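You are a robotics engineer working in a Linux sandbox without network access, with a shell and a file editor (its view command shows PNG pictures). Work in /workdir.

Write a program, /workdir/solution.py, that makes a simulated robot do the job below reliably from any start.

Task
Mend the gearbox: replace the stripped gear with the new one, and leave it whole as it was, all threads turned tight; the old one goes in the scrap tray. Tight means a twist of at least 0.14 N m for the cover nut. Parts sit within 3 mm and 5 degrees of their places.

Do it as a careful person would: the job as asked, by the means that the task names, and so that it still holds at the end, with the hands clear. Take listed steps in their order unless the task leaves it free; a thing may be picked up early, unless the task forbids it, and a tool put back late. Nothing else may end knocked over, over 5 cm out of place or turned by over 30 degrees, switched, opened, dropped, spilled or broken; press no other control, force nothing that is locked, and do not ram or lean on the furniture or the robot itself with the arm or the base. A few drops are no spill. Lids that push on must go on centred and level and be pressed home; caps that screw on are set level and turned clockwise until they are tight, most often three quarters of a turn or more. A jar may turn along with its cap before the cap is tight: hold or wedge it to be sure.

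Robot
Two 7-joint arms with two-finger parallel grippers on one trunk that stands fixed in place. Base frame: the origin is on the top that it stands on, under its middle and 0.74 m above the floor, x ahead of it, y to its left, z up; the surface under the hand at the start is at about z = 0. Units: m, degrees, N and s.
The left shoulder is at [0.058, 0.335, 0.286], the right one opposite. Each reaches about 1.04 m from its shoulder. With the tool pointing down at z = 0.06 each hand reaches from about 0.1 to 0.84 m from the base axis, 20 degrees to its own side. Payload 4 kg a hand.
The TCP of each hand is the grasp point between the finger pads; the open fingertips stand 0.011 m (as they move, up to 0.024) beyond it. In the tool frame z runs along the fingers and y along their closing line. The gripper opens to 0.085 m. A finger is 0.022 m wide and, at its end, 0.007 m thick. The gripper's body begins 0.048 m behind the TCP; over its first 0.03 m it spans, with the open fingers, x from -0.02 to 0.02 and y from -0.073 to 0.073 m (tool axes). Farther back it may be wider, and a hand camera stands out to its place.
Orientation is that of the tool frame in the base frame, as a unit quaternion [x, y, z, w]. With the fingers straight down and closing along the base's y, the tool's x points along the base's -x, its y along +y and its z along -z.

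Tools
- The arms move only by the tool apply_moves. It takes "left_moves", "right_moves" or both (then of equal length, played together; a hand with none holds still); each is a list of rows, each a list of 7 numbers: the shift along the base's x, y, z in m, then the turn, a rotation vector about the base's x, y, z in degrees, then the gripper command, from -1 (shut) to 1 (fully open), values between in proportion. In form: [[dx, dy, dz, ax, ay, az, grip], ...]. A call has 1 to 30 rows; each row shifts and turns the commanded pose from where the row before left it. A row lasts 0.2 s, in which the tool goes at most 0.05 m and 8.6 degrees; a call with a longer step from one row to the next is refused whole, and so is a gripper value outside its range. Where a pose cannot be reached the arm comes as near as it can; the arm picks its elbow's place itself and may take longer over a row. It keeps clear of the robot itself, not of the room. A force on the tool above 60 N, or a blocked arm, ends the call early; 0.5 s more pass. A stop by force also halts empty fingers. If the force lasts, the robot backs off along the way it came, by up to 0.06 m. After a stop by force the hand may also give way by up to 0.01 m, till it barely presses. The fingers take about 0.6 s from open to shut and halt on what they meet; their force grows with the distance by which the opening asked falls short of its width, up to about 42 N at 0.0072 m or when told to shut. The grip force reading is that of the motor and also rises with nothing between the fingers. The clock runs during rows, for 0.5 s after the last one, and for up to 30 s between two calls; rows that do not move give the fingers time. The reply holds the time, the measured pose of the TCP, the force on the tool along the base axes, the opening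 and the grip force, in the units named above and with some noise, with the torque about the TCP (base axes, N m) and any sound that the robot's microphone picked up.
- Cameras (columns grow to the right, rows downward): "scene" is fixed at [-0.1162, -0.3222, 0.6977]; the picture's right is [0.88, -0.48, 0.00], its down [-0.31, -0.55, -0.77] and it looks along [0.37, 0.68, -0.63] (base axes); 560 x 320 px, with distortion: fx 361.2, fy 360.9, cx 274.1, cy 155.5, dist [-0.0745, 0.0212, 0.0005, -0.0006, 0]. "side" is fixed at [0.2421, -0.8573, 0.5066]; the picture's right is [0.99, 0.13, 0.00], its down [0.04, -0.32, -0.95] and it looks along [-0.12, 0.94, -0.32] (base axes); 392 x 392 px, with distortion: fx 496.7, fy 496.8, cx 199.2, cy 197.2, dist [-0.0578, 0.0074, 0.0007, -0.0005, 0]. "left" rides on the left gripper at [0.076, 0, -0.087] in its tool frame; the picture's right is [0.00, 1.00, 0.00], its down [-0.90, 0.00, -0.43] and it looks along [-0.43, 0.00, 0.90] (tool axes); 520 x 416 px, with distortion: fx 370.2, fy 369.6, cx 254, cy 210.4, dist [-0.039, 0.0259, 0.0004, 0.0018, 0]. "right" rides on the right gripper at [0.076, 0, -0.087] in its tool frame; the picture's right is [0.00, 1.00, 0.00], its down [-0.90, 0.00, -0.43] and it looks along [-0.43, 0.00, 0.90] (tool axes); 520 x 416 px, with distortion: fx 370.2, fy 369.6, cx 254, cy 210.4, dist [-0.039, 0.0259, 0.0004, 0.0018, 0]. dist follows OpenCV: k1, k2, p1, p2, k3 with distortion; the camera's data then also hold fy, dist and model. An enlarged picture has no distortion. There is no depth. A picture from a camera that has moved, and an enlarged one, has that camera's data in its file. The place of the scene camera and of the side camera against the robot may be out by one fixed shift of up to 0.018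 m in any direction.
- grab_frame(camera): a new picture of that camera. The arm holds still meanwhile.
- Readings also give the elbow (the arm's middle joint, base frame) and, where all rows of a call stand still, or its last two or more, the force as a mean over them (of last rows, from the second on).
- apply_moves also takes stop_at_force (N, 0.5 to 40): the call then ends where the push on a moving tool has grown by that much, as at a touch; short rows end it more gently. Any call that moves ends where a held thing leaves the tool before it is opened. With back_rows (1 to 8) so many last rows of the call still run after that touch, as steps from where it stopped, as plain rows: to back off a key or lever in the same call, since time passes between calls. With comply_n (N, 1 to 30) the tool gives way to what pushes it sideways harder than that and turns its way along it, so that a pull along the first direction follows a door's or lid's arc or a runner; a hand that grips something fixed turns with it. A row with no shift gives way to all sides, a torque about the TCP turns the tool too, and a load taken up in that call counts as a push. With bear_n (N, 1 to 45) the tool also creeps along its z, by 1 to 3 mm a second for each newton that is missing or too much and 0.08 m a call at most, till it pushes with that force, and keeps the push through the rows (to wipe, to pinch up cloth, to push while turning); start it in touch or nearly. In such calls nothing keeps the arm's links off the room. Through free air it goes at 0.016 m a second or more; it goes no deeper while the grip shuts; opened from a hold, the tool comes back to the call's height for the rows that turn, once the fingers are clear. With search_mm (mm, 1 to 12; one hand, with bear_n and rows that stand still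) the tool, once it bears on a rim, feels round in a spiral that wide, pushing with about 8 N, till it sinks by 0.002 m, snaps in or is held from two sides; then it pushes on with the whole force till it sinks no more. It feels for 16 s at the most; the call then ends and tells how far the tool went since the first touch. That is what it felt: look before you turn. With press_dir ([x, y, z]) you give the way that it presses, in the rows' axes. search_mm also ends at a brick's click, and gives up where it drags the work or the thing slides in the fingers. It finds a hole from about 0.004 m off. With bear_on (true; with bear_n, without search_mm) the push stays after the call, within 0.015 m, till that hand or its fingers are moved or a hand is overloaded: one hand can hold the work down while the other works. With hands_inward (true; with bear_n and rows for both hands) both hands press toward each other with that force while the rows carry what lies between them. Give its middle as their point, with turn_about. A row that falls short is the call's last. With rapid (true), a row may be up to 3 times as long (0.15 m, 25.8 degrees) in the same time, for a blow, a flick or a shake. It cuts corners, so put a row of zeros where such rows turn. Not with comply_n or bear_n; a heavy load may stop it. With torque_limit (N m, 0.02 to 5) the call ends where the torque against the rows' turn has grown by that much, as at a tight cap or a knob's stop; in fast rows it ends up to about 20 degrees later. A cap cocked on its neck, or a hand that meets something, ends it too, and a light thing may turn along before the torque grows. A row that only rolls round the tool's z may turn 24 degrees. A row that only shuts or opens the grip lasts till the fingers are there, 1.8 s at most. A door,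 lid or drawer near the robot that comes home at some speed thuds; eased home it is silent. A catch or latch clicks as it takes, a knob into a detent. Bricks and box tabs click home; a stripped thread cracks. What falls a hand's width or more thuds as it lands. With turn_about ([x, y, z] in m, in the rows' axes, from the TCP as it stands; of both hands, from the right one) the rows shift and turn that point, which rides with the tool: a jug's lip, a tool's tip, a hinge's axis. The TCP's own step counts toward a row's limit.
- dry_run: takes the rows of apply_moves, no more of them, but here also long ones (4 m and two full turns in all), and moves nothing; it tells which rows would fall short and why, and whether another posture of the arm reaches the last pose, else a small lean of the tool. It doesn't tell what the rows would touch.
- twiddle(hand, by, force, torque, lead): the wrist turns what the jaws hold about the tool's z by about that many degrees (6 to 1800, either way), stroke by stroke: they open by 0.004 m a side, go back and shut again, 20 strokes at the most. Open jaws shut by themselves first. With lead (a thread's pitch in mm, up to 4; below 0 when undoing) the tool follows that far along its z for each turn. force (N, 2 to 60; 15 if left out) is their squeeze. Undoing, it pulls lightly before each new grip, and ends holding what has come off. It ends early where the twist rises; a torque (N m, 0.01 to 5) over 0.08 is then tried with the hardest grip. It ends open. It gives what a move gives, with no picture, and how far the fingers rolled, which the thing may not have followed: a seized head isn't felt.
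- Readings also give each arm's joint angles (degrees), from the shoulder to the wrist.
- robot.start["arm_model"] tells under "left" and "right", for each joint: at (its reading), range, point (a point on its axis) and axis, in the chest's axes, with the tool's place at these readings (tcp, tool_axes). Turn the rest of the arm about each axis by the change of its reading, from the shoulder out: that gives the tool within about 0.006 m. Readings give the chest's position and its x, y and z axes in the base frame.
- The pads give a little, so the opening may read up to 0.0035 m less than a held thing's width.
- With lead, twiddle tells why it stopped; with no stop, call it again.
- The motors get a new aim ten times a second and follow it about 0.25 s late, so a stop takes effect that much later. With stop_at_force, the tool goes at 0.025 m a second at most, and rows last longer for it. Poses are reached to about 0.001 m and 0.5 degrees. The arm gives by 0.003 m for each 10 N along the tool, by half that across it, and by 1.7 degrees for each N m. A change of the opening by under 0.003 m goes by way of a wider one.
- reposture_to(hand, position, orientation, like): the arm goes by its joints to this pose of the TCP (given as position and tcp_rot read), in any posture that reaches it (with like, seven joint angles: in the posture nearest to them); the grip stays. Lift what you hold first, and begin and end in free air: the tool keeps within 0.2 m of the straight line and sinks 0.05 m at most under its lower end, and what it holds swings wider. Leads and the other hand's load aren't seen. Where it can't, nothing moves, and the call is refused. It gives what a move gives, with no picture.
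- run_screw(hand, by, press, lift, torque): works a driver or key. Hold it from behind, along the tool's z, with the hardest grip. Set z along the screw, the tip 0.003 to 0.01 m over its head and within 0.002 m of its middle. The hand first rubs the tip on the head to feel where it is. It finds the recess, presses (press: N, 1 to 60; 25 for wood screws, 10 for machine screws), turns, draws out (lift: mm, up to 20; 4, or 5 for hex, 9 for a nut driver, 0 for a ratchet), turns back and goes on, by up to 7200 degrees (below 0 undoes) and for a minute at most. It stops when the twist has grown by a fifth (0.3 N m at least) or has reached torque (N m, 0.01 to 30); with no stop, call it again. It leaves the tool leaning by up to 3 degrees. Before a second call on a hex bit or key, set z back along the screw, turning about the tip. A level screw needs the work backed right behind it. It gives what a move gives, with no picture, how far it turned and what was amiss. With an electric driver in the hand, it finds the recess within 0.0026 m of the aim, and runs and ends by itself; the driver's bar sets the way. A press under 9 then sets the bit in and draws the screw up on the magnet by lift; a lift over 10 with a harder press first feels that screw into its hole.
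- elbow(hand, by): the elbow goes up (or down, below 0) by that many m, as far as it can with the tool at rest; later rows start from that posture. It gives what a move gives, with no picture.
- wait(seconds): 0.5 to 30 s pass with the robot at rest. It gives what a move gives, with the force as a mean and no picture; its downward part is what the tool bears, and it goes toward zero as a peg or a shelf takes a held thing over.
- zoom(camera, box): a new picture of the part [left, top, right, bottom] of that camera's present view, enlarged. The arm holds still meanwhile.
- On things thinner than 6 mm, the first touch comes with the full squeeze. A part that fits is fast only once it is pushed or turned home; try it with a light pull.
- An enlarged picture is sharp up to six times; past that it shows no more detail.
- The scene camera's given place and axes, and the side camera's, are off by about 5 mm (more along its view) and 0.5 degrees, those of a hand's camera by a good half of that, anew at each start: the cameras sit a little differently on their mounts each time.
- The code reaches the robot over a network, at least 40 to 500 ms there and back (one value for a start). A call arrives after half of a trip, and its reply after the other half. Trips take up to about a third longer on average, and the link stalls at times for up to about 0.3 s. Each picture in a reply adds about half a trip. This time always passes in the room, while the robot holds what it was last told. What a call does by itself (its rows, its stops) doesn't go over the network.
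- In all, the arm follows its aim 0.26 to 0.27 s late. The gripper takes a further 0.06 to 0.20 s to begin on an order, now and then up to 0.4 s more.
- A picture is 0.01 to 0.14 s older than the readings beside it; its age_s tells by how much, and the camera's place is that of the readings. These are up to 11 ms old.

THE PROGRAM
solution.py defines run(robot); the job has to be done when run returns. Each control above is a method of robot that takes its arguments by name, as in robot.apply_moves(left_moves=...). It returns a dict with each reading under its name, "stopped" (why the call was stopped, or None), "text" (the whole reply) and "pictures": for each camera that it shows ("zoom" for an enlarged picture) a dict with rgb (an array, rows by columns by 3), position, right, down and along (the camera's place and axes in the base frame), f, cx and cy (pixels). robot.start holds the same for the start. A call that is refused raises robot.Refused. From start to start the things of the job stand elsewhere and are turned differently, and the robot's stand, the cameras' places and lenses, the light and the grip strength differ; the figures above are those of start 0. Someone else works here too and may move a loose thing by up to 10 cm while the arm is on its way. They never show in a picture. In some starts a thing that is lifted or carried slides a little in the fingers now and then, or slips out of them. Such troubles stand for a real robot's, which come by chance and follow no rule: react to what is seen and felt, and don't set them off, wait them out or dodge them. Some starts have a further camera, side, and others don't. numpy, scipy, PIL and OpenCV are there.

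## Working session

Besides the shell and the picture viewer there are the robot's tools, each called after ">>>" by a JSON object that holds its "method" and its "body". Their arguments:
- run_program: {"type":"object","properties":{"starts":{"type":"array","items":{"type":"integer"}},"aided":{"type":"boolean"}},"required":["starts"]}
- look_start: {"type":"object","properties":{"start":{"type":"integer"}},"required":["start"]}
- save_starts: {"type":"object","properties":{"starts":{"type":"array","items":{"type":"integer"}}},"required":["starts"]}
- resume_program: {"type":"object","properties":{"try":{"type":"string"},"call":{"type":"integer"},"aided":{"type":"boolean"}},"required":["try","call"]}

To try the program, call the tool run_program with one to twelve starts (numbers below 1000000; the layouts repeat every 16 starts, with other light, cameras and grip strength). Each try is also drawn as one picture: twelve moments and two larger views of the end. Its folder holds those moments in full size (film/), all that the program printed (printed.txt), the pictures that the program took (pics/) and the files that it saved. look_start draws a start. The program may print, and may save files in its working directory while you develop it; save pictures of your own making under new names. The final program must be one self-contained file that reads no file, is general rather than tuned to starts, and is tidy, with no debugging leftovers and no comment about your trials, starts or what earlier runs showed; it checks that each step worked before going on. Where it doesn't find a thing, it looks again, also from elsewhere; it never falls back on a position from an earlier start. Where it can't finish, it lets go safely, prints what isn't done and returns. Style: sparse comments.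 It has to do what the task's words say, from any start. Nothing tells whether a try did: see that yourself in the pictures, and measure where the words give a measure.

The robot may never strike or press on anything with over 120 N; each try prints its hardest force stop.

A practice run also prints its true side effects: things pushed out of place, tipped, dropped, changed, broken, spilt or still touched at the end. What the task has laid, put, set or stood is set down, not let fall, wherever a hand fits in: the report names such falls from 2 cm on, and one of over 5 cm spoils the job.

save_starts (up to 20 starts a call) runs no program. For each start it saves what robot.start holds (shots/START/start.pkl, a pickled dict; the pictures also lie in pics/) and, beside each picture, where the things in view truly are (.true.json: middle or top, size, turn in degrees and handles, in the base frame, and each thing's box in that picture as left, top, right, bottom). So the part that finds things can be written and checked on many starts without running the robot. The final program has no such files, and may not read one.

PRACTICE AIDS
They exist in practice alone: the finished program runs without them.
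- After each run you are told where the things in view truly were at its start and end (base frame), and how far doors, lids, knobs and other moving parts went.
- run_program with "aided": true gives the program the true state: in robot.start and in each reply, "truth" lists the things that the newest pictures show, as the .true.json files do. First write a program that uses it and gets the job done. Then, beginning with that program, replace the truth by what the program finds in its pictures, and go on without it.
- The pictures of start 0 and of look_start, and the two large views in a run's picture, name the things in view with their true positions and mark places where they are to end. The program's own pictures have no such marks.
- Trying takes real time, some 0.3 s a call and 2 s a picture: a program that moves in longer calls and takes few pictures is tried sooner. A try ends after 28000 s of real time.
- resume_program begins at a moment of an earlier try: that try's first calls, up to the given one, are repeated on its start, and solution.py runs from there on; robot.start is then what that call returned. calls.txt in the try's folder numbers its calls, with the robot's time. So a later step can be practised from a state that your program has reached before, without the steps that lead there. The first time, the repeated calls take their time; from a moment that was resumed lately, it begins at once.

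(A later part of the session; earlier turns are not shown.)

View /workdir/runs/068_start144/film.png

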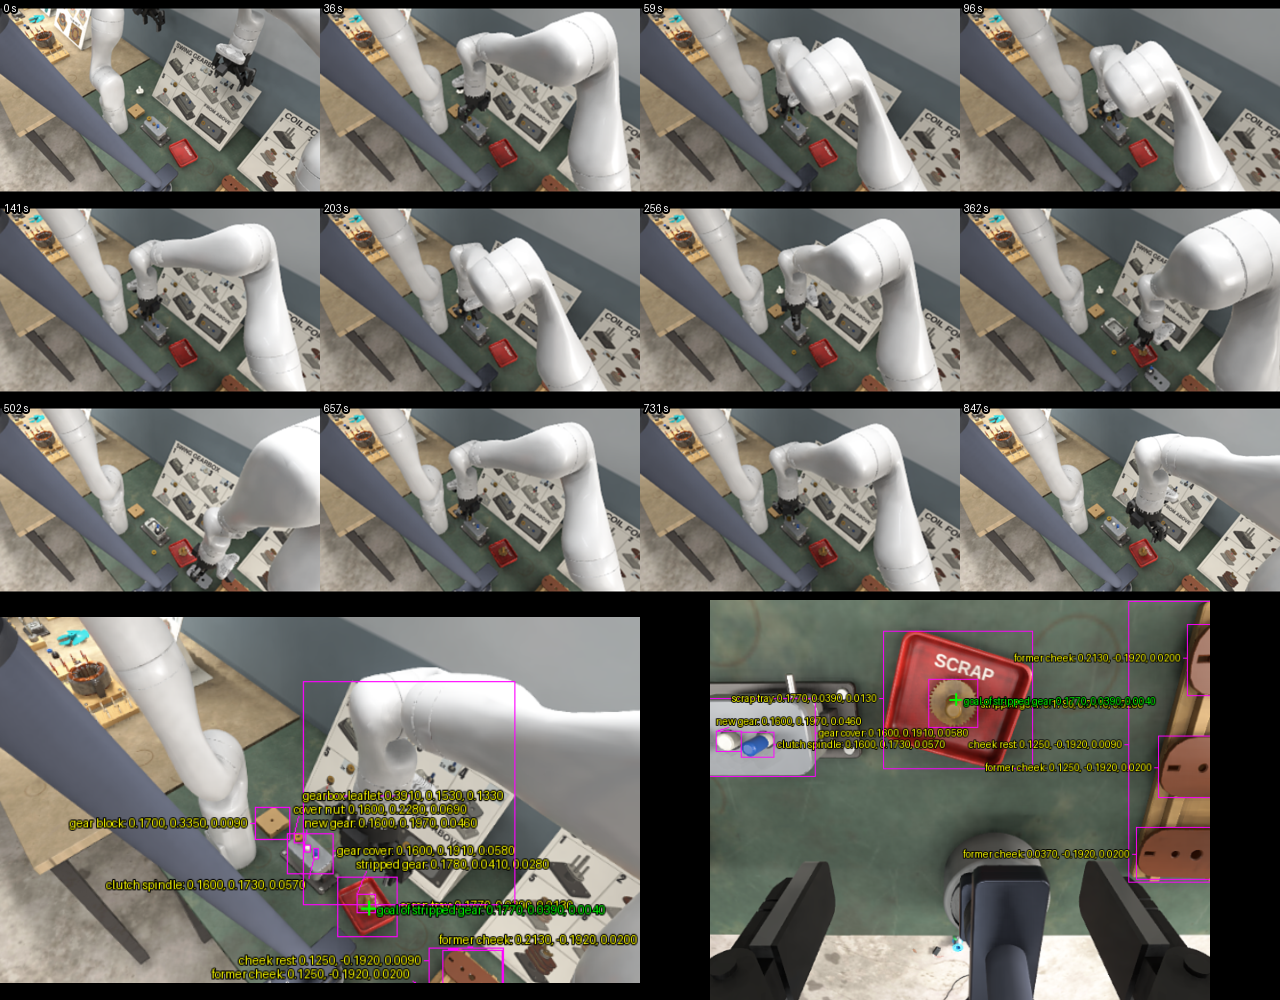

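```bash
cd /workdir; for f in x9 x10 x6 x7; do echo "--- $f"; cat dev/$f.py; done; for f in e13 e15; do echo "--- $f"; cat dev/$f.py | cut -c1-200 | head -50; done; ls dev/e*.py
```

```text
--- x9

def work(self):
    self.survey(); arm = self.arm
    low, high = self.reach_nut(NUT.seat[2]); mid = min(high, (low + high) / 2 + 30); grip = arm.grip
    yaw = lambda: TR.truth['nut']['yaw']
    def probe(tag):
        self.regrip_nut(NUT.seat[2], mid); out = []; y0 = yaw()
        for k in range(12):
            arm.play(arm.stroke(-3, 0, 1.5)); out.append((arm.reply['right_moment'][2], wrap(y0 - yaw())))
        print(tag, 'g%.0f at %.0f:' % (arm.reply['right_grasp_force'], y0), ' '.join('%.0f/%.0f' % (100 * m, a) for m, a in out))
    probe('as found')
    for strokes in (9, 1, 9):
        self.regrip_nut(NUT.seat[2], low); arm.play(arm.stroke(high - low, 0.0004, 6))
        self.run_down(low, high); y0 = yaw(); tw = []
        arm.grip = lambda w: grip(w or 0.0166)
        for _ in range(strokes):
            self.regrip_nut(NUT.seat[2], mid); g = arm.reply['right_grasp_force']
            arm.play(arm.stroke(-60, 0, 2), torque_limit=MOST_TWIST); tw.append(arm.reply['right_moment'][2])
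        arm.grip = grip
        probe('%d weak g%.0f read %.2f went %.0f;' % (strokes, g, np.mean(tw), wrap(y0 - yaw())))
    arm.grip(0.028)
Job.work = work
--- x10

def work(self):
    self.survey(); arm = self.arm
    low, high = self.reach_nut(NUT.seat[2])
    self.regrip_nut(NUT.seat[2], low); arm.play(arm.stroke(high - low, 0.0004, 6))
    regrip, seq = self.regrip_nut, []
    def again(*a):
        seq.append('%.0f' % wrap(-90 - TR.truth['nut']['yaw'])); regrip(*a); again.g = arm.reply['right_grasp_force']
    self.regrip_nut = again
    self.tighten()
    print('g%.0f' % again.g, *seq, 'END %.0f' % wrap(-90 - TR.truth['nut']['yaw']))
Job.work = work
--- x6

def work(self):
    arm = self.arm
    arm.left_away(HUB + [0, 0.12])
    rng = np.random.default_rng(int(1e4 * TR.start['right_position'][0]))
    def lift():
        e = arm.reply['right_elbow']; arm.reply = arm.robot.elbow(hand='right', by=0.3); note('ELBOW', e, arm.reply['right_elbow'])
    def move(pose):
        if not arm.reaches([pose]): return
        rows = arm.rows_through([pose], 0.03)
        for k in range(0, len(rows), 5):
            if not arm.play(rows[k:k + 5]): return
            if arm.reply['right_elbow'][0] > 0.33 or arm.reply['right_elbow'][2] < 0.4:
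                lift()
                if arm.reply['right_elbow'][0] > 0.33: return
    move(np.array([0.19, 0.12, 0.3, -180, 0, 0.]))
    for k in range(24):
        move(np.array([rng.uniform(0.1, 0.25), rng.uniform(-0.05, 0.25), rng.uniform(0.22, 0.26), rng.uniform(-285, 60), rng.choice([0, -35, 30, 65]), 0]))
        note('THERE')
        if k % 2: lift()
        move(np.array([0.19, 0.12, 0.25, arm.pose[3], 0, 0.]))
        note('HUB')
Job.work = work
--- x7

def work(self):
    arm = self.arm
    self.survey()
    self.go(np.r_[HUB, 0.3, -180, 0, 0])
    note('flip', arm.reposture('right', arm.frame, [80, 30, 0, 80, 170, -70, 100]), arm.reply['right_joint angles'])
    self.go(np.r_[HUB, 0.15, arm.pose[3], 0, 0])
    self.unwind()
    note('after', arm.reply['right_joint angles'], arm.pose)
Job.work = work
--- e13
def G(w): return 2*w/0.085-1
def run(robot):
    h=H(robot); N=['cover nut']; h.g=G(0.026)
    Z=lambda g:[0,0,0,0,0,0,g]
    h.grip(0.026); sh(h,'b',N)
    h.fine([0.16,0.228,0.088],ori(-170),tol=0.0006)
    for k in range(5):
        h.last=robot.twiddle(hand='right',by=180,force=30,lead=1.0,torque=0.16); sh(h,'tw',N)
        if h.last['stopped']: break
    for tq in (0.2,0.3):
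        h.fine([0.16,0.228,0.088],ori(-170),tol=0.0006)
        h.last=robot.twiddle(hand='right',by=60,force=30,lead=1.0,torque=tq); sh(h,'tw %.1f'%tq,N)
    for sp in (2,8,20):
        h.grip(0.026); h.fine([0.16,0.228,0.088],ori(-140),tol=0.0006); h.rows([Z(-1)]); print(h.last['right_grasp_force'])
        for k in range(3):
            h.rows([[0,0,0,0,0,-sp,-1]]*(2 if sp>10 else 4)); sh(h,'  sp%d'%sp,N)
    h.grip(0.026); h.fine([0.16,0.228,0.088],ori(-200),tol=0.0006); h.rows([Z(-1)])
    for k in range(8):
        h.rows([[0,0,0,0,0,2,-1]]*3); sh(h,'  undo',N)
--- e15
def run(robot):
    j=Job(robot); a=j.arm; a.left_away(np.array([0.16,0.23])); a.grip(0.028)
    a.follow([[0.25,0.05,0.33,0,0],[0.19,0.12,0.2,0,0],[0.19,0.12,0.2,-150,0],[0.16,0.228,0.12,-150,0]])
    note('noise wait')
    for k in range(8): a.reply=robot.wait(seconds=0.5)
    note('noise still')
    for k in range(8): a.play([a.row()])
    note('noise updown')
    for k in range(8): a.shift([0,0,0.003*(-1)**k])
    P=np.array([0.16,0.228,0.0883,-150,0])
    def regrip():
        a.grip(0.028); a.follow([P]); a.settle(P,0.001); a.grip(0)
    for lim in (0.05,0.08,0.1,0.12,0.14,0.16,0.2):
        note('limit',lim); regrip(); a.play(j.stroke(-30,0,1.0),torque_limit=lim)
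    for sp in (4,12,24):
        note('speed',sp); regrip(); a.play(j.stroke(-96,0,sp))
    note('twiddle'); regrip(); a.reply=robot.twiddle(hand='right',by=30,force=40,torque=0.14)
    for lim in (0.05,0.08,0.1,0.12,0.14,0.2):
        note('undo limit',lim); regrip(); a.play(j.stroke(15,0,1.0),torque_limit=lim)
    a.grip(0.028); a.shift([0,0,0.04])
dev/e1.py
dev/e10.py
dev/e11.py
dev/e12.py
dev/e13.py
dev/e14.py
dev/e15.py
dev/e16.py
dev/e17.py
dev/e18.py
dev/e19.py
dev/e2.py
dev/e20.py
dev/e21.py
dev/e22.py
dev/e3.py
dev/e4.py
dev/e5.py
dev/e6.py
dev/e7.py
dev/e8.py
dev/e9.py
dev/ed.py
```

```bash
cd /workdir; for d in runs/056_* runs/057_*; do echo $d; cut -c1-420 $d/printed.txt | head -8; done
```

```text
runs/056_start66
as found g41 at -90: 5/3 8/6 13/9 18/11 16/13 15/15 23/16 25/18 20/18 26/20 21/20 21/20
9 weak g20 read 0.08 went 17; g41 at -106: 15/0 12/0 18/1 11/1 27/2 16/2 21/2 23/3 28/3 22/4 26/4 26/4
1 weak g18 read 0.07 went 8; g40 at -98: 8/3 21/6 15/7 28/8 27/9 18/10 21/10 23/11 22/11 23/12 19/12 22/12
9 weak g19 read 0.06 went 15; g41 at -106: 16/0 15/1 17/1 24/1 19/1 19/2 21/2 20/2 18/3 19/3 17/4 26/4
The gearbox is mended.
sim 411 s, real 494 s, 193 calls
runs/056_start71
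as found g44 at -90: 8/3 10/6 11/9 13/12 14/13 18/15 19/16 19/17 24/19 27/19 17/20 21/20
9 weak g17 read 0.07 went 10; g44 at -103: 17/0 15/1 10/2 21/4 22/5 18/5 15/5 22/6 21/6 27/7 18/7 24/7
1 weak g17 read 0.10 went 2; g44 at -95: 9/3 12/6 20/9 23/11 29/13 16/13 20/13 20/14 18/14 21/15 22/15 19/15
9 weak g17 read 0.06 went 13; g44 at -103: 11/0 18/1 17/2 17/3 21/4 16/4 19/5 25/5 20/6 27/7 18/7 17/7
The gearbox is mended.
sim 411 s, real 490 s, 208 calls
runs/056_start96
as found g43 at -90: 12/3 12/6 11/9 11/11 15/14 22/15 21/17 28/18 22/19 19/20 22/20 17/21
9 weak g16 read 0.06 went 9; g42 at -103: 14/0 20/1 16/3 21/4 26/5 25/6 18/6 23/6 28/6 26/7 29/7 23/7
1 weak g16 read 0.05 went 6; g43 at -96: 10/3 11/5 24/8 22/10 16/11 21/13 14/13 18/13 18/14 20/14 22/14 18/15
9 weak g17 read 0.06 went 11; g42 at -103: 18/1 16/2 17/3 23/4 23/5 19/6 26/6 25/6 25/6 23/7 22/7 21/8
The gearbox is mended.
sim 395 s, real 472 s, 203 calls
runs/057_start100
The nut was drawn tight in 15 strokes, the pads slipping at about 0.08 N m.
g23 168 -3 -7 8 9 10 11 12 13 14 14 15 15 16 16 17 17 END 18
The gearbox is mended.
sim 275 s, real 396 s, 117 calls
runs/057_start112
The nut was drawn tight in 8 strokes, the pads slipping at about 0.14 N m.
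g42 168 -2 19 21 23 25 26 27 29 END 30
The gearbox is mended.
sim 198 s, real 303 s, 84 calls
runs/057_start115
The nut was drawn tight in 11 strokes, the pads slipping at about 0.11 N m.
g27 168 -1 12 13 15 16 17 18 19 20 21 21 END 22
The gearbox is mended.
sim 207 s, real 307 s, 93 calls
runs/057_start120
The nut was drawn tight in 11 strokes, the pads slipping at about 0.11 N m.
g20 168 -1 10 12 13 14 15 16 17 18 19 19 END 20
The gearbox is mended.
sim 223 s, real 310 s, 105 calls
runs/057_start121
The nut was drawn tight in 10 strokes, the pads slipping at about 0.12 N m.
g35 168 -2 16 18 19 21 22 24 25 26 27 END 28
The gearbox is mended.
sim 211 s, real 334 s, 95 calls
runs/057_start122
The nut was drawn tight in 9 strokes, the pads slipping at about 0.14 N m.
g42 168 -1 2 17 20 21 23 24 26 27 28 END 29
The gearbox is mended.
sim 232 s, real 348 s, 92 calls
runs/057_start53
The nut was drawn tight in 12 strokes, the pads slipping at about 0.10 N m.
g22 -119 -3 7 9 10 11 12 13 14 15 16 17 17 END 18
The gearbox is mended.
sim 216 s, real 309 s, 108 calls
runs/057_start71
The nut was drawn tight in 8 strokes, the pads slipping at about 0.15 N m.
g43 168 0 2 21 24 26 27 29 31 32 END 33
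The gearbox is mended.
sim 204 s, real 313 s, 90 calls
```

```bash
cd /workdir; for f in e12 e14 e16 e17 e18 e19 e20 e21 e22; do echo "--- $f"; cat dev/$f.py | cut -c1-220 | head -24; done; ls -l --time-style=+%H:%M dev/e1[2-9].py dev/e2[0-2].py | awk '{print $6,$7}'; ls -ld --time-style=+%H:%M runs/01* runs/02* | awk '{print $6,$7}' | tr '\n' ' '
```

```text
--- e12
def G(w): return 2*w/0.085-1
def run(robot):
    h=H(robot); N=['cover nut','gear cover']; h.g=G(0.026)
    Z=lambda g:[0,0,0,0,0,0,g]
    h.go([0.16,0.228,0.11],ori(-130)); sh(h,'b',N)
    for k in range(6):
        h.fine([0.16,0.228,0.089],ori(-130),tol=0.0006); g=-1
        h.rows([Z(g)]); h.rows([[0,0,0,0,0,-4,g]]*30,torque_limit=0.12); sh(h,'t',N)
        if h.last['stopped']: break
        g=G(0.026); h.rows([Z(g)]+[[0,0,0,0,0,20,g]]*6)
    for k in range(22):
        h.rows([[0,0,0,0,0,-2 if k<12 else -5,g],Z(g),Z(g),Z(g)]); sh(h,'  inc',N[:1]); 
--- e14
import pickle,time
def things(r):
    t=r.get('truth') or []
    return t['things'] if isinstance(t,dict) else t
def run(robot):
    a=Arm(robot); known={}; pics={}; t00=time.time()
    def upd(r=None):
        for x in things(r or a.reply):
            if 'centre' in x: known[x['name']]=x
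    upd(robot.start)
    def pic(name,cam='right',box=None):
        r=robot.grab_frame(camera=cam) if box is None else robot.zoom(camera=cam,box=[int(b) for b in box]); upd(r)
        p=dict(r['pictures'][cam if box is None else 'zoom']); p.update(tcp=a.p,R=a.R,truth=dict(known),w=a.width); pics[name]=p
        pickle.dump(pics,open('pics.pkl','wb'))
    def zoom(name,P,half):
        v=(a.R.T@(np.array(P)-a.p)-[0.076,0,-0.087])@np.array([[0,1,0],[-0.903,0,-0.4296],[-0.4296,0,0.903]]).T
        u0=254+370*v[0]/v[2]; v0=210+370*v[1]/v[2]; h=370*half/v[2]
        pic(name,'right',[max(0,u0-h*1.25),max(0,v0-h),min(520,u0+h*1.25),min(416,v0+h)])
    def log(tag):
        upd(); g=known.get('new gear'); c=np.array(g['centre'])
        print(tag,'t%.0f'%a.reply['time_s'],np.round(a.p,3),'%.0f %.0f'%(a.yaw,a.lean),'w',a.width,'gf',a.reply['right_grasp_force'],'gear',c,g['yaw'],g['tilt'],'in hand',np.round(1000*a.R.T@(c-a.p)),'tray',known.get('sc
    a.left_away([0.16,0.23])
    a.follow([[0.25,0.05,max(0.31,a.p[2]),0,0],[0.21,0.08,0.28,0,0],[0.21,0.08,0.28,-180,0],[0.22,0.02,0.28,-180,8]]); pic('s0'); 
    a.follow([[0.22,0.24,0.28,-180,8]]); pic('s1')
--- e16
def run(robot):
    j=Job(robot); a=j.arm; a.left_away(np.array([0.16,0.23])); a.grip(0.028)
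    a.follow([[0.25,0.05,0.33,0,0],[0.19,0.12,0.2,0,0],[0.19,0.12,0.2,-150,0],[0.16,0.228,0.12,-150,0]])
    P=np.array([0.16,0.228,0.076+0.0243+0.002,-150,0])
    for w,f in ((0.014,15),(0.014,25),(0.014,35),(0.010,45),(0.014,45),(0.016,45)):
        note('press',w,f); a.grip(w); a.follow([P]); a.settle(P,0.0008)
        a.play([a.row()]*6,bear_n=f)
        a.play(j.stroke(-40,0,2.0),bear_n=f)
        a.shift([0,0,0.02])
    a.grip(0.028); a.shift([0,0,0.02])
--- e17
def run(robot):
    j=Job(robot); a=j.arm; a.left_away(np.array([0.16,0.23])); a.grip(0.028)
    a.follow([[0.25,0.05,0.33,0,0],[0.19,0.12,0.2,0,0],[0.19,0.12,0.2,-150,0],[0.16,0.228,0.12,-150,0]])
    P=np.array([0.16,0.228,0.0883,-150,0])
    def regrip(P=P):
        a.grip(0.028); a.follow([P]); a.settle(P,0.001); a.grip(0)
    note('plain'); regrip(); a.play(j.stroke(-60,0,3.0)); a.grip(0.028); a.shift([0,0,0.03])
    for w,d in ((0.0135,0.004),(0.012,0.006),(0.0105,0.008),(0.009,0.009)):
        note('wedge',w,d)
        Q=np.array([0.16+0.023,0.228,0.0883,-170,0]); x=attitude(-170)[:,0]; Q[:2]=P[:2]+x[:2]*0.023
        a.follow([Q+[0,0,0.03,0,0]]); a.grip(w); a.follow([Q]); a.settle(Q,0.001)
        a.shift(-x*0.008,0.001,stop_at_force=3)
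        a.shift(-x*d*0.5,0.001); a.shift(-x*d*0.5,0.001)
        C=np.array([0.16,0.228,0.0883])
        for k in range(2):
            rows=[]; p=a.aim.p.copy()
            for i in range(10):
                q=C+turn([0,0,-1.5])@(p-C); rows.append(a.row(q-p,-1.5)); p=q
            a.play(rows)
        a.shift(a.frame.R[:,0]*0.016,0.002); a.shift([0,0,0.03])
    a.grip(0.028); a.shift([0,0,0.02])
--- e18
def run(robot):
    j=Job(robot); a=j.arm; a.left_away(np.array([0.16,0.23])); a.grip(0.028)
    a.follow([[0.25,0.05,0.33,0,0],[0.19,0.12,0.2,0,0],[0.19,0.12,0.2,-150,0],[0.16,0.228,0.12,-150,0]])
    P=np.array([0.16,0.228,0.0905,-150,0]); C=np.array([0.16,0.228,0.071])
    def regrip(P=P):
        a.grip(0.028); a.follow([P]); a.settle(P); a.grip(0)
    def cock(tilts,rolls):
        rows=[]; R=a.aim.R.copy(); R0=R.copy(); t=r=0; p=a.aim.p.copy(); arm=R0.T@(p-C); 
        for dt,dr in zip(tilts,rolls):
            t+=dt; r+=dr; Q=turn([0,0,r])@R0@turn([t,0,0]); q=C+Q@arm
            rows.append([*(q-p),*Rotation.from_matrix(Q@R.T).as_rotvec(degrees=True),a.command]); R=Q; p=q
        a.play(rows)
    V={'static':([1]*5+[0]*15,[0]*5+[-2]*15),'slow':([0.4]*25,[-1.5]*25),'mid':([1]*10,[-3]*10),'fast':([3]*4,[-6]*4),'rock':(([2]*3+[-2]*6+[2]*3)*2,[-3]*24)}
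    weak=TR.truth['new gear']['centre'][1]>0.3
    order=['static','slow','mid','fast','rock'] if weak else ['rock','fast','mid','slow','static']
    for name in order:
        for k in range(2):
            note(name); regrip(); cock(*V[name])
        note('undo')
        for k in range(5):
            regrip(); cock([1]*10,[1.2]*10)
            if TR.truth['nut']['yaw']>-97: break
    a.grip(0.028); a.follow([P+[0,0,0.03,0,0]])
--- e19
def run(robot):
    j=Job(robot); a=j.arm; a.left_away(np.array([0.16,0.23])); a.grip(0.028)
    a.follow([[0.25,0.05,0.33,0,0],[0.19,0.12,0.2,0,0],[0.19,0.12,0.2,-150,0],[0.16,0.228,0.12,-110,0]])
    P=np.array([0.16,0.228,0.0885,-110,0])
    def regrip(P=P):
        a.grip(0.028); a.follow([P]); a.settle(P); a.grip(0)
    regrip(); strong=a.reply['right_grasp_force']>35
    if strong:
        for k in range(12):
            note('slip'); a.play(j.stroke(-60,0,2.0)); regrip()
    else:
        a.grip(0.028); a.shift([0,0,0.02])
        Q=np.array([0.16,0.228,0.076+0.0243+0.002,-150,0])
        for w in (0.014,0.016,0.014):
            note('press',w); a.grip(w); a.follow([Q]); a.settle(Q)
            a.shift([0,0,-0.004],0.002,stop_at_force=4)
            for k in range(6):
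                F=a.force; d=np.r_[F[:2]/1300*0.8,(F[2]-50)/3300*0.8]; d[2]=max(d[2],-0.005)
                a.shift(d,0.002)
            for k in range(5):
                F=a.force; d=np.r_[F[:2]/1300*0.6+0.5*(Q[:2]-a.frame.p[:2]),(F[2]-50)/3300*0.6]
                a.play([a.row(d/6,-2)]*6)
            a.follow([Q+[0,0,0.005,0,0]],0.004)
    a.grip(0.028); a.shift([0,0,0.03])
--- e20
def run(robot):
    j=Job(robot); a=j.arm; a.left_away(np.array([0.16,0.23])); a.grip(0.028)
    a.follow([[0.25,0.05,0.33,0,0],[0.19,0.12,0.2,0,0],[0.19,0.12,0.2,-150,0],[0.16,0.228,0.12,-150,0]])
    P=np.array([0.16,0.228,0.0885,-150,0]); out=[]
    a.follow([P]); a.settle(P); a.grip(0)
    def rd(tag):
        m=[a.reply['right_moment'][2]]
        for k in range(5): m.append(robot._r.dry_run(right_moves=[[0,0,0,0,0,0,-1]]).get('right_moment',[0,0,9])[2]) if k==0 and not out else None
        r=robot._r.grab_frame(camera='side') if not out else None
        if r: print([k for k in r], m)
        out.append((tag,a.reply['time_s'],a.pose[3],TR.truth['nut']['yaw'],m[0]))
    for cyc in range(2):
        for k in range(30): a.play([a.row(roll=-0.5)]*2); rd('cw')
        for k in range(4): a.reply=robot.wait(seconds=0.5); rd('wait')
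        for k in range(34): a.play([a.row(roll=0.5)]*2); rd('ccw')
    pickle.dump(out,open('out.pkl','wb'))
    a.grip(0.028); a.shift([0,0,0.03])
--- e21
def run(robot):
    j=Job(robot); a=j.arm; a.left_away(np.array([0.16,0.23])); a.grip(0.028)
    a.follow([[0.25,0.05,0.33,0,0],[0.19,0.12,0.2,0,0],[0.19,0.12,0.2,-150,0],[0.16,0.228,0.12,-150,0]])
    A=TR.truth['new gear']['centre'][1]>0.3
    Q=np.array([0.16,0.228,0.076+0.0243+0.002,-150,0])
    for w in (0.012,0.012,0.012,0.012):
        note('press',w); a.grip(w); a.follow([Q]); a.settle(Q)
        a.play([a.row()]*14,bear_n=45,comply_n=1.5)
        for k in range(2):
            if A: a.play([a.row(roll=-1)]*14,bear_n=45,comply_n=1.5)
            else: a.play([a.row(roll=-1)]*14,bear_n=45)
        a.shift([0,0,0.025]); a.grip(0.028)
--- e22


def run(robot):
    j=Job(robot); a=j.arm; j.survey(); rng=np.random.default_rng(int(abs(robot.start['right_position'][1])*1e4))
    def drop(part):
        j.places[part]=j.sight.true(part)
        try: target=j.free_spot()
        except Trouble: target=Frame([0.2,0.02,0])
        goal=j.hold_pose(target.p+UP*rng.uniform(0.03,0.075),a.pose[3])
        poses=j.route(goal) or j.route(j.hold_pose(target.p+UP*0.08,-180))
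        rows=a.rows_through(poses[:-1],0.03); a.set_opening(part.opening+0.01)
        for r in rows[-2:]: r[6]=a.command
        a.play(rows[-30:]) if len(rows)<=30 else (a.play(rows[:30]),a.play(rows[30:]))
        j.load=None; a.follow([np.r_[a.pose[:2],0.14,a.pose[3:]]]); a.grip(0.085); a.reply=robot.wait(seconds=2)
        t=TR.truth[part.name]; j.places[part]=j.sight.true(part); c=np.array(t['centre'])
        print(part.name[:5],[round(x*1000) for x in c],'tilt',t['tilt'],end='; ')
        n=0
        for yaw,lean in ((-270,0),(-180,0),(-90,0),(-225,-25),(-135,0)):
            poses=j.route(np.r_[c[:2]+(attitude(yaw,lean)[:2,2]*-0.09),0.115,yaw,lean])
            if poses and n<4: n+=1; a.follow(poses); j.sight.pic('near '+part.name,np.array(TR.truth[part.name]['centre']),0.075 if part is COVER else 0.05)
    j.undo_nut(); j.draw(0.004); drop(NUT)
    j.pick(COVER); j.draw(0.038); drop(COVER)
    j.pick(SPINDLE); j.draw(0.035); drop(SPINDLE)
    j.pick(OLD_GEAR); j.draw(0.036); drop(OLD_GEAR)
19:14 dev/e12.py
19:22 dev/e13.py
19:28 dev/e14.py
19:49 dev/e15.py
19:54 dev/e16.py
20:00 dev/e17.py
20:04 dev/e18.py
20:10 dev/e19.py
20:15 dev/e20.py
20:21 dev/e21.py
21:05 dev/e22.py
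12:36 runs/010_start13 12:36 runs/011_start13 12:36 runs/012_start13 12:36 runs/013_start13 12:36 runs/014_start13 12:36 runs/015_start13 12:36 runs/016_start13 12:36 runs/017_start13 12:36 runs/018_start13 12:36 runs/019_start0 12:36 runs/019_start1 12:36 runs/019_start2 12:36 runs/019_start3 12:36 runs/019_start4 12:36 runs/019_start5 12:36 runs/020_start1 12:36 runs/021_start0 12:36 runs/021_start1 12:36 runs/022_start1 12:36 runs/022_start2 12:36 runs/023_start2 12:36 runs/024_start2 12:36 runs/025_start1 12:36 runs/025_start2 12:36 runs/026_start0 12:36 runs/026_start2 12:36 runs/027_start0 12:36 runs/027_start5 12:36 runs/028_start1 12:36 runs/028_start2 12:36 runs/029_start0 12:36 runs/029_start10 12:36 runs/029_start11 12:36 runs/029_start12 12:36 runs/029_start2 12:36 runs/029_start3 12:36 runs/029_start4 12:36 runs/029_start5 12:36 runs/029_start6 12:36 runs/029_start7 12:36 runs/029_start8 12:36 runs/029_start9 
```

```bash
cd /workdir; for r in 020_start1 021_start1 023_start2 024_start2 025_start1 026_start0 027_start0 027_start5 028_start1; do echo "== $r"; ls runs/$r; done 2>&1 | head -50; for r in 020_start1; do cut -c1-175 runs/$r/log.txt | sed -n '28,110p' | grep -v "w2[78]\.\|g0 " ; done
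```

```text
== 020_start1
calls.txt
film.png
log.txt
pics.pkl
printed.txt
solution.py
== 021_start1
calls.txt
film.png
log.txt
pics.pkl
printed.txt
solution.py
== 023_start2
calls.txt
film.png
log.txt
pics.pkl
printed.txt
solution.py
== 024_start2
calls.txt
film.png
log.txt
pics.pkl
printed.txt
solution.py
== 025_start1
calls.txt
film.png
log.txt
pics.pkl
printed.txt
solution.py
== 026_start0
calls.txt
film.png
log.txt
pics.pkl
printed.txt
solution.py
== 027_start0
calls.txt
film.png
log.txt
out.pkl
pics.pkl
printed.txt
solution.py
29 app25 t51.3 [159.9 227.3 89.5] y-92.8 l0.3 F[-1.0, -2.7, 3.3] Mz-0.02 w19.9 g22  nut[160, 228, 70] y102 t0 right joints allow a turn about the tool's z of: [190.0, -20.0]
33 app9 t62.2 [159.8 227.3 89.6] y-92.5 l0.3 F[-3.4, 0.1, -0.7] Mz-0.03 w20.1 g22  nut[160, 227, 70] y-66 t0 right joints allow a turn about the tool's z of: [210.0, -20.0]
36 app9 t71.1 [159.9 226.8 90.1] y-92.8 l-0.4 F[-1.0, -6.7, -0.2] Mz0.02 w20.1 g21  nut[160, 228, 71] y125 t0 right joints allow a turn about the tool's z of: [210.0, -20.0]
40 app9 t82.2 [159.9 227.2 90.5] y-92.4 l-0.2 F[-0.8, -1.7, -2.4] Mz0.05 w20.1 g22  nut[160, 228, 71] y-42 t0 right joints allow a turn about the tool's z of: [210.0, -20.0]
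45 app9 t93.8 [160.0 226.8 91.2] y-92.5 l-0.3 F[-3.9, -2.4, -0.1] Mz-0.05 w20.0 g22  nut[160, 228, 72] y150 t0 right joints allow a turn about the tool's z of: [210.0, -20.0]
51 app9 t106.0 [160.1 227.9 90.7] y-92.4 l-0.0 F[-1.9, 1.4, -1.5] Mz0.05 w20.0 g22  nut[160, 227, 72] y-18 t0 right joints allow a turn about the tool's z of: [210.0, -20.0]
56 app9 t116.9 [159.8 227.2 92.3] y-92.4 l-0.3 F[-0.9, -4.5, -1.7] Mz-0.02 w20.0 g21  nut[160, 228, 73] y173 t0 right joints allow a turn about the tool's z of: [210.0, -20.0]
58 app9 t125.5 [159.9 226.8 93.3] y-92.6 l-0.4 F[-2.0, -3.9, -0.5] Mz0.01 w20.0 g22  nut[160, 228, 73] y6 t0 right joints allow a turn about the tool's z of: [210.0, -20.0]
61 app9 t134.4 [160.0 226.9 92.2] y-92.4 l-0.3 F[-1.7, -3.2, -2.1] Mz0.06 w20.1 g22  nut[160, 228, 74] y-163 t0 right joints allow a turn about the tool's z of: [210.0, -20.0]
66 app9 t146.3 [160.0 227.1 94.2] y-92.6 l-0.2 F[-1.6, -5.2, 0.4] Mz-0.02 w20.3 g22  nut[160, 228, 74] y29 t0 right joints allow a turn about the tool's z of: [210.0, -20.0]
67 app5 t148.1 [160.0 227.1 94.2] y-92.3 l-0.4 F[-2.7, -3.5, -0.2] Mz0.01 w20.3 g22 stop=4 right joints allow a turn about the tool's z of: [210.0, -20.0] | stopped in row 5 (
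70 app9 t158.2 [160.0 226.5 94.7] y-92.5 l-0.1 F[-1.9, -2.8, 0.9] Mz-0.03 w19.9 g22  nut[160, 228, 75] y-139 t0 right joints allow a turn about the tool's z of: [210.0, -20.0]
71 app5 t160.0 [160.0 226.6 94.7] y-92.2 l-0.3 F[-2.1, -2.3, 0.0] Mz0.00 w19.9 g21 stop=4 right joints allow a turn about the tool's z of: [210.0, -20.0] | stopped in row 5 (r
77 app9 t172.0 [160.1 227.5 94.8] y-93.1 l-0.2 F[-0.3, -0.5, -0.5] Mz-0.02 w20.3 g21  nut[160, 228, 76] y53 t0 right joints allow a turn about the tool's z of: [210.0, -20.0]
78 app5 t173.8 [159.6 228.0 99.1] y-93.0 l-0.1 F[0.2, 0.5, -0.6] Mz-0.02 w20.3 g22 stop=4 nut[160, 228, 80] y53 t0 right joints allow a turn about the tool's z of: [210.0, -20
79 pic held nut
# turned 2304.0
80 app1 t175.2 [159.4 227.3 103.0] y-93.0 l-0.1 F[-0.7, 0.4, 0.0] Mz-0.01 w20.3 g22 stop=10 nut[160, 227, 84] y53 t0 right joints allow a turn about the tool's z of: [210.0, -
81 dry ok
# == bring nut [0.1646, 0.0763, 0.0]
82 dry ok
83 app10 t180.2 [164.0 76.4 56.8] y-90.0 l-0.2 F[-0.2, -0.2, 0.4] Mz0.00 w20.3 g21  nut[164, 76, 38] y56 t0 right joints allow a turn about the tool's z of: [230.0, -220.0]
84 pic held nut
85 pic over nut
86 app6 t183.1 [165.4 76.5 30.5] y-90.0 l0.2 F[0.7, 0.1, -0.2] Mz0.02 w20.3 g22 stop=4 nut[166, 77, 12] y56 t0 right joints allow a turn about the tool's z of: [230.0, -220.0]
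87 app1 t184.1 [165.5 76.6 31.8] y-90.0 l-0.2 F[0.1, 0.2, 0.6] Mz-0.03 w20.3 g21  nut[165, 77, 13] y56 t0 right joints allow a turn about the tool's z of: [230.0, -220.0]
88 app1 t185.1 [164.3 76.3 31.3] y-90.0 l0.0 F[-0.1, 0.4, -0.9] Mz0.01 w20.3 g22  nut[164, 76, 12] y56 t1 right joints allow a turn about the tool's z of: [230.0, -220.0]
89 app5 t187.0 [164.0 76.6 26.1] y-90.0 l0.1 F[-0.9, -0.4, 1.1] Mz-0.01 w20.3 g22 stop=3 nut[164, 77, 7] y56 t0 right joints allow a turn about the tool's z of: [230.0, -220.0
# short -0.1987
92 pic wide nut
93 pic look nut
# released nut [-0.5714, 0.7288, 0.0] 0.0 -34.0
# == pick cover
95 dry ok
98 pic wide cover
99 pic look cover
```

```bash
cd /workdir; f(){ sed -E 's/right joints allow.*\]( \|)?//; s/\[160, 22[78], 69\]//; s/ t[0-9]+\.[0-9] / /; s/; the commanded.*//' runs/$1/log.txt | grep -v "w2[78]\.\| app1 " | cut -c1-150; }; for r in 021_start1 022_start2 ; do echo "== $r"; f $r | tail -42; done
```

```text
== 021_start1
1 rep [373.2 47.4 305.8] y0.0 l0.0 F[-0.6, 1.0, 0.3] Mz0.00 w84.9 g0  new g[239, 323, 24] y78 t0 spind[160, 173, 57] y-90 t0 cover[160, 190, 58] y-90 
2 rep [373.2 47.5 305.8] y0.0 l0.0 F[0.3, 0.2, 0.3] Mz0.00 w84.9 g0  narro[65, 985, 9] y-90 t0 
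3 rep [373.2 47.4 305.8] y0.0 l0.0 F[0.4, 0.7, 0.7] Mz0.01 w84.9 g0  
# noise wait
# noise still
# noise updown
# limit 0.05
34 app30 [159.8 227.2 87.8] y-150.3 l0.0 F[0.1, -0.5, 0.3] Mz-0.04 w19.9 g22 torq=0.05 stopped in row 2 (right hand): the torque grew by the amount as
# limit 0.08
38 app30 [160.2 227.5 87.9] y-155.6 l0.1 F[1.1, -0.1, -0.2] Mz-0.01 w20.0 g22 torq=0.08 nut y-93 t0 stopped in row 6 (right hand): the torque grew by 
# limit 0.1
42 app30 [160.4 227.8 88.6] y-155.2 l0.1 F[0.5, -0.7, 0.5] Mz0.00 w20.0 g22 torq=0.1 nut y-94 t0 stopped in row 6 (right hand): the torque grew by the
# limit 0.12
48 app30 [161.2 228.1 87.9] y-157.5 l0.0 F[0.9, 0.3, 1.3] Mz-0.06 w20.2 g22 torq=0.12 nut y-95 t0 stopped in row 9 (right hand): the torque grew by th
# limit 0.14
52 app30 [159.9 227.7 88.4] y-163.7 l0.1 F[0.5, -0.7, 0.3] Mz-0.06 w20.0 g22 torq=0.14 nut y-97 t0 stopped in row 15 (right hand): the torque grew by 
# limit 0.16
56 app30 [159.8 227.6 88.5] y-177.1 l-0.2 F[0.8, 0.4, 0.7] Mz-0.05 w19.9 g22 torq=0.16 nut y-99 t0 stopped in row 29 (right hand): the torque grew by 
# limit 0.2
60 app30 [160.5 227.8 88.5] y-179.7 l-0.0 F[1.3, -2.3, -0.6] Mz0.10 w20.0 g22 torq=0.2 nut y-101 t0 
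# speed 4
65 app24 [159.9 227.9 88.2] y-245.8 l-0.1 F[-1.6, -0.1, 0.7] Mz0.07 w20.2 g21  nut y-103 t0 
# speed 12
69 app8 [159.9 228.1 87.5] y-245.8 l-0.1 F[-0.8, 2.4, -1.8] Mz-0.02 w19.9 g22  
# speed 24
73 app4 [159.4 228.7 87.5] y-245.8 l0.2 F[0.2, 0.4, -0.6] Mz0.11 w20.0 g22  
# twiddle
78 twi [159.8 227.1 87.9] y-179.2 l-0.3 F[0.1, 0.2, -0.3] Mz0.01 w30.6 g0 by=30,forc=40,torq=0.14 nut y-104 t0 strip[160, 197, 46] y-90 t0 fingers rol
# undo limit 0.05
82 app15 [161.1 228.0 88.6] y-149.9 l0.3 F[0.8, -0.8, 0.3] Mz0.12 w20.3 g22 torq=0.05 stopped in row 2 (right hand): the torque grew by the amount ask
# undo limit 0.08
86 app15 [160.4 227.9 88.4] y-149.4 l0.2 F[1.0, -0.9, 1.1] Mz0.14 w19.9 g21 torq=0.08 stopped in row 3 (right hand): the torque grew by the amount ask
# undo limit 0.1
90 app15 [160.3 227.6 88.7] y-148.8 l0.0 F[0.1, -0.6, -0.8] Mz0.09 w20.0 g21 torq=0.1 stopped in row 3 (right hand): the torque grew by the amount ask
# undo limit 0.12
94 app15 [160.3 227.6 88.6] y-149.3 l0.0 F[-0.7, 0.2, -0.1] Mz0.02 w20.0 g21 torq=0.12 stopped in row 3 (right hand): the torque grew by the amount as
# undo limit 0.14
98 app15 [160.3 227.7 88.1] y-135.0 l-0.1 F[0.6, -3.5, 0.4] Mz-0.06 w20.1 g22 torq=0.14 nut y-103 t0 
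# undo limit 0.2
103 app15 [159.8 227.1 87.6] y-135.0 l0.0 F[-0.1, -0.4, -0.5] Mz-0.04 w19.8 g22 torq=0.2 nut y-102 t0 
== 022_start2
1 rep [371.6 57.7 266.2] y0.1 l-0.2 F[0.1, -0.2, -0.5] Mz0.01 w85.2 g0  new g[241, 186, 24] y70 t0 spind[160, 173, 57] y-90 t0 cover[160, 190, 58] y-9
2 rep [371.6 57.7 266.2] y0.1 l-0.2 F[-0.6, -0.7, -0.4] Mz0.00 w85.2 g0  narro[65, 985, 9] y-90 t0 
3 rep [371.6 57.7 266.2] y0.1 l-0.2 F[-0.3, -0.8, 0.1] Mz0.02 w85.2 g0  
# press 0.014 15
9 app6 [159.6 228.9 100.0] y-150.1 l0.1 F[-1.3, -3.5, 14.9] Mz-0.01 w14.1 g1 bear=15 
10 app20 [165.2 228.7 100.2] y-189.8 l0.2 F[5.5, -2.2, 14.4] Mz0.12 w14.1 g1 bear=15 nut y-92 t0 
11 app2 [159.6 228.9 111.3] y-189.8 l0.1 F[-0.7, -0.5, -0.1] Mz0.05 w13.5 g0  nut y-93 t0 
# press 0.014 25
13 app5 [159.9 227.7 101.9] y-150.1 l-0.3 F[0.0, -0.2, 0.0] Mz0.00 w13.5 g0  
14 app6 [159.7 228.4 99.8] y-150.2 l-0.3 F[-3.2, -8.2, 24.8] Mz-0.01 w15.4 g3 bear=25 nut y-92 t0 
15 app20 [165.9 229.0 100.1] y-190.0 l0.1 F[4.6, -6.5, 25.3] Mz0.16 w15.4 g3 bear=25 nut y-95 t0 
16 app2 [161.6 227.2 104.2] y-190.1 l-0.1 F[0.7, 0.3, 0.4] Mz0.03 w13.8 g0  
# press 0.014 35
18 app6 [158.7 228.7 103.0] y-150.2 l-0.2 F[-0.2, -0.2, -1.0] Mz-0.02 w13.8 g0  
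20 app6 [158.8 229.0 100.0] y-149.9 l0.2 F[-3.5, -9.4, 35.9] Mz-0.05 w15.5 g4 bear=35 
21 app20 [166.1 229.3 100.1] y-189.5 l0.3 F[5.0, -7.1, 36.1] Mz0.27 w15.5 g4 bear=35 nut y-98 t0 
22 app2 [161.0 228.4 100.2] y-189.9 l0.5 F[2.4, -0.7, 3.8] Mz0.06 w13.9 g1  
# press 0.01 45
24 app5 [160.1 229.0 100.3] y-149.7 l-0.2 F[-0.9, -1.1, 1.6] Mz-0.03 w9.6 g0  
26 app6 [158.8 229.2 100.2] y-150.3 l0.2 F[-4.7, -13.3, 45.1] Mz-0.05 w11.7 g4 bear=45 
27 app20 [159.6 229.8 100.3] y-155.2 l0.1 F[-0.2, -0.6, 1.0] Mz0.01 w9.4 g0 bear=45 stopped in row 5 (right hand): the held thing left the tool
28 app2 [158.9 229.8 121.1] y-155.3 l0.3 F[0.0, 0.2, -0.9] Mz-0.01 w10.2 g0  forme[213, -192, 20] y-88 t0 
# press 0.014 45
32 app6 [159.4 230.1 99.8] y-150.0 l0.4 F[-4.9, -12.4, 44.3] Mz-0.10 w16.5 g5 bear=45 
33 app20 [167.5 230.3 100.1] y-189.6 l0.1 F[4.5, -10.4, 43.4] Mz0.35 w16.5 g5 bear=45 nut y-100 t0 
34 app2 [166.8 229.1 100.4] y-190.0 l0.5 F[5.7, -3.7, 13.7] Mz0.12 w14.6 g1  
# press 0.016 45
36 app5 [155.3 227.8 100.3] y-150.1 l-0.2 F[-1.2, -1.5, 9.3] Mz0.03 w16.6 g1  
41 app6 [159.4 229.8 99.4] y-150.2 l0.2 F[-3.6, -11.4, 43.5] Mz-0.04 w18.6 g6 bear=45 
42 app20 [167.4 230.1 99.8] y-189.9 l-0.1 F[5.2, -10.4, 47.4] Mz0.30 w18.9 g6 bear=45 
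43 app2 [164.1 229.1 99.8] y-190.1 l0.1 F[3.6, -2.6, 15.5] Mz0.10 w17.7 g1  
```

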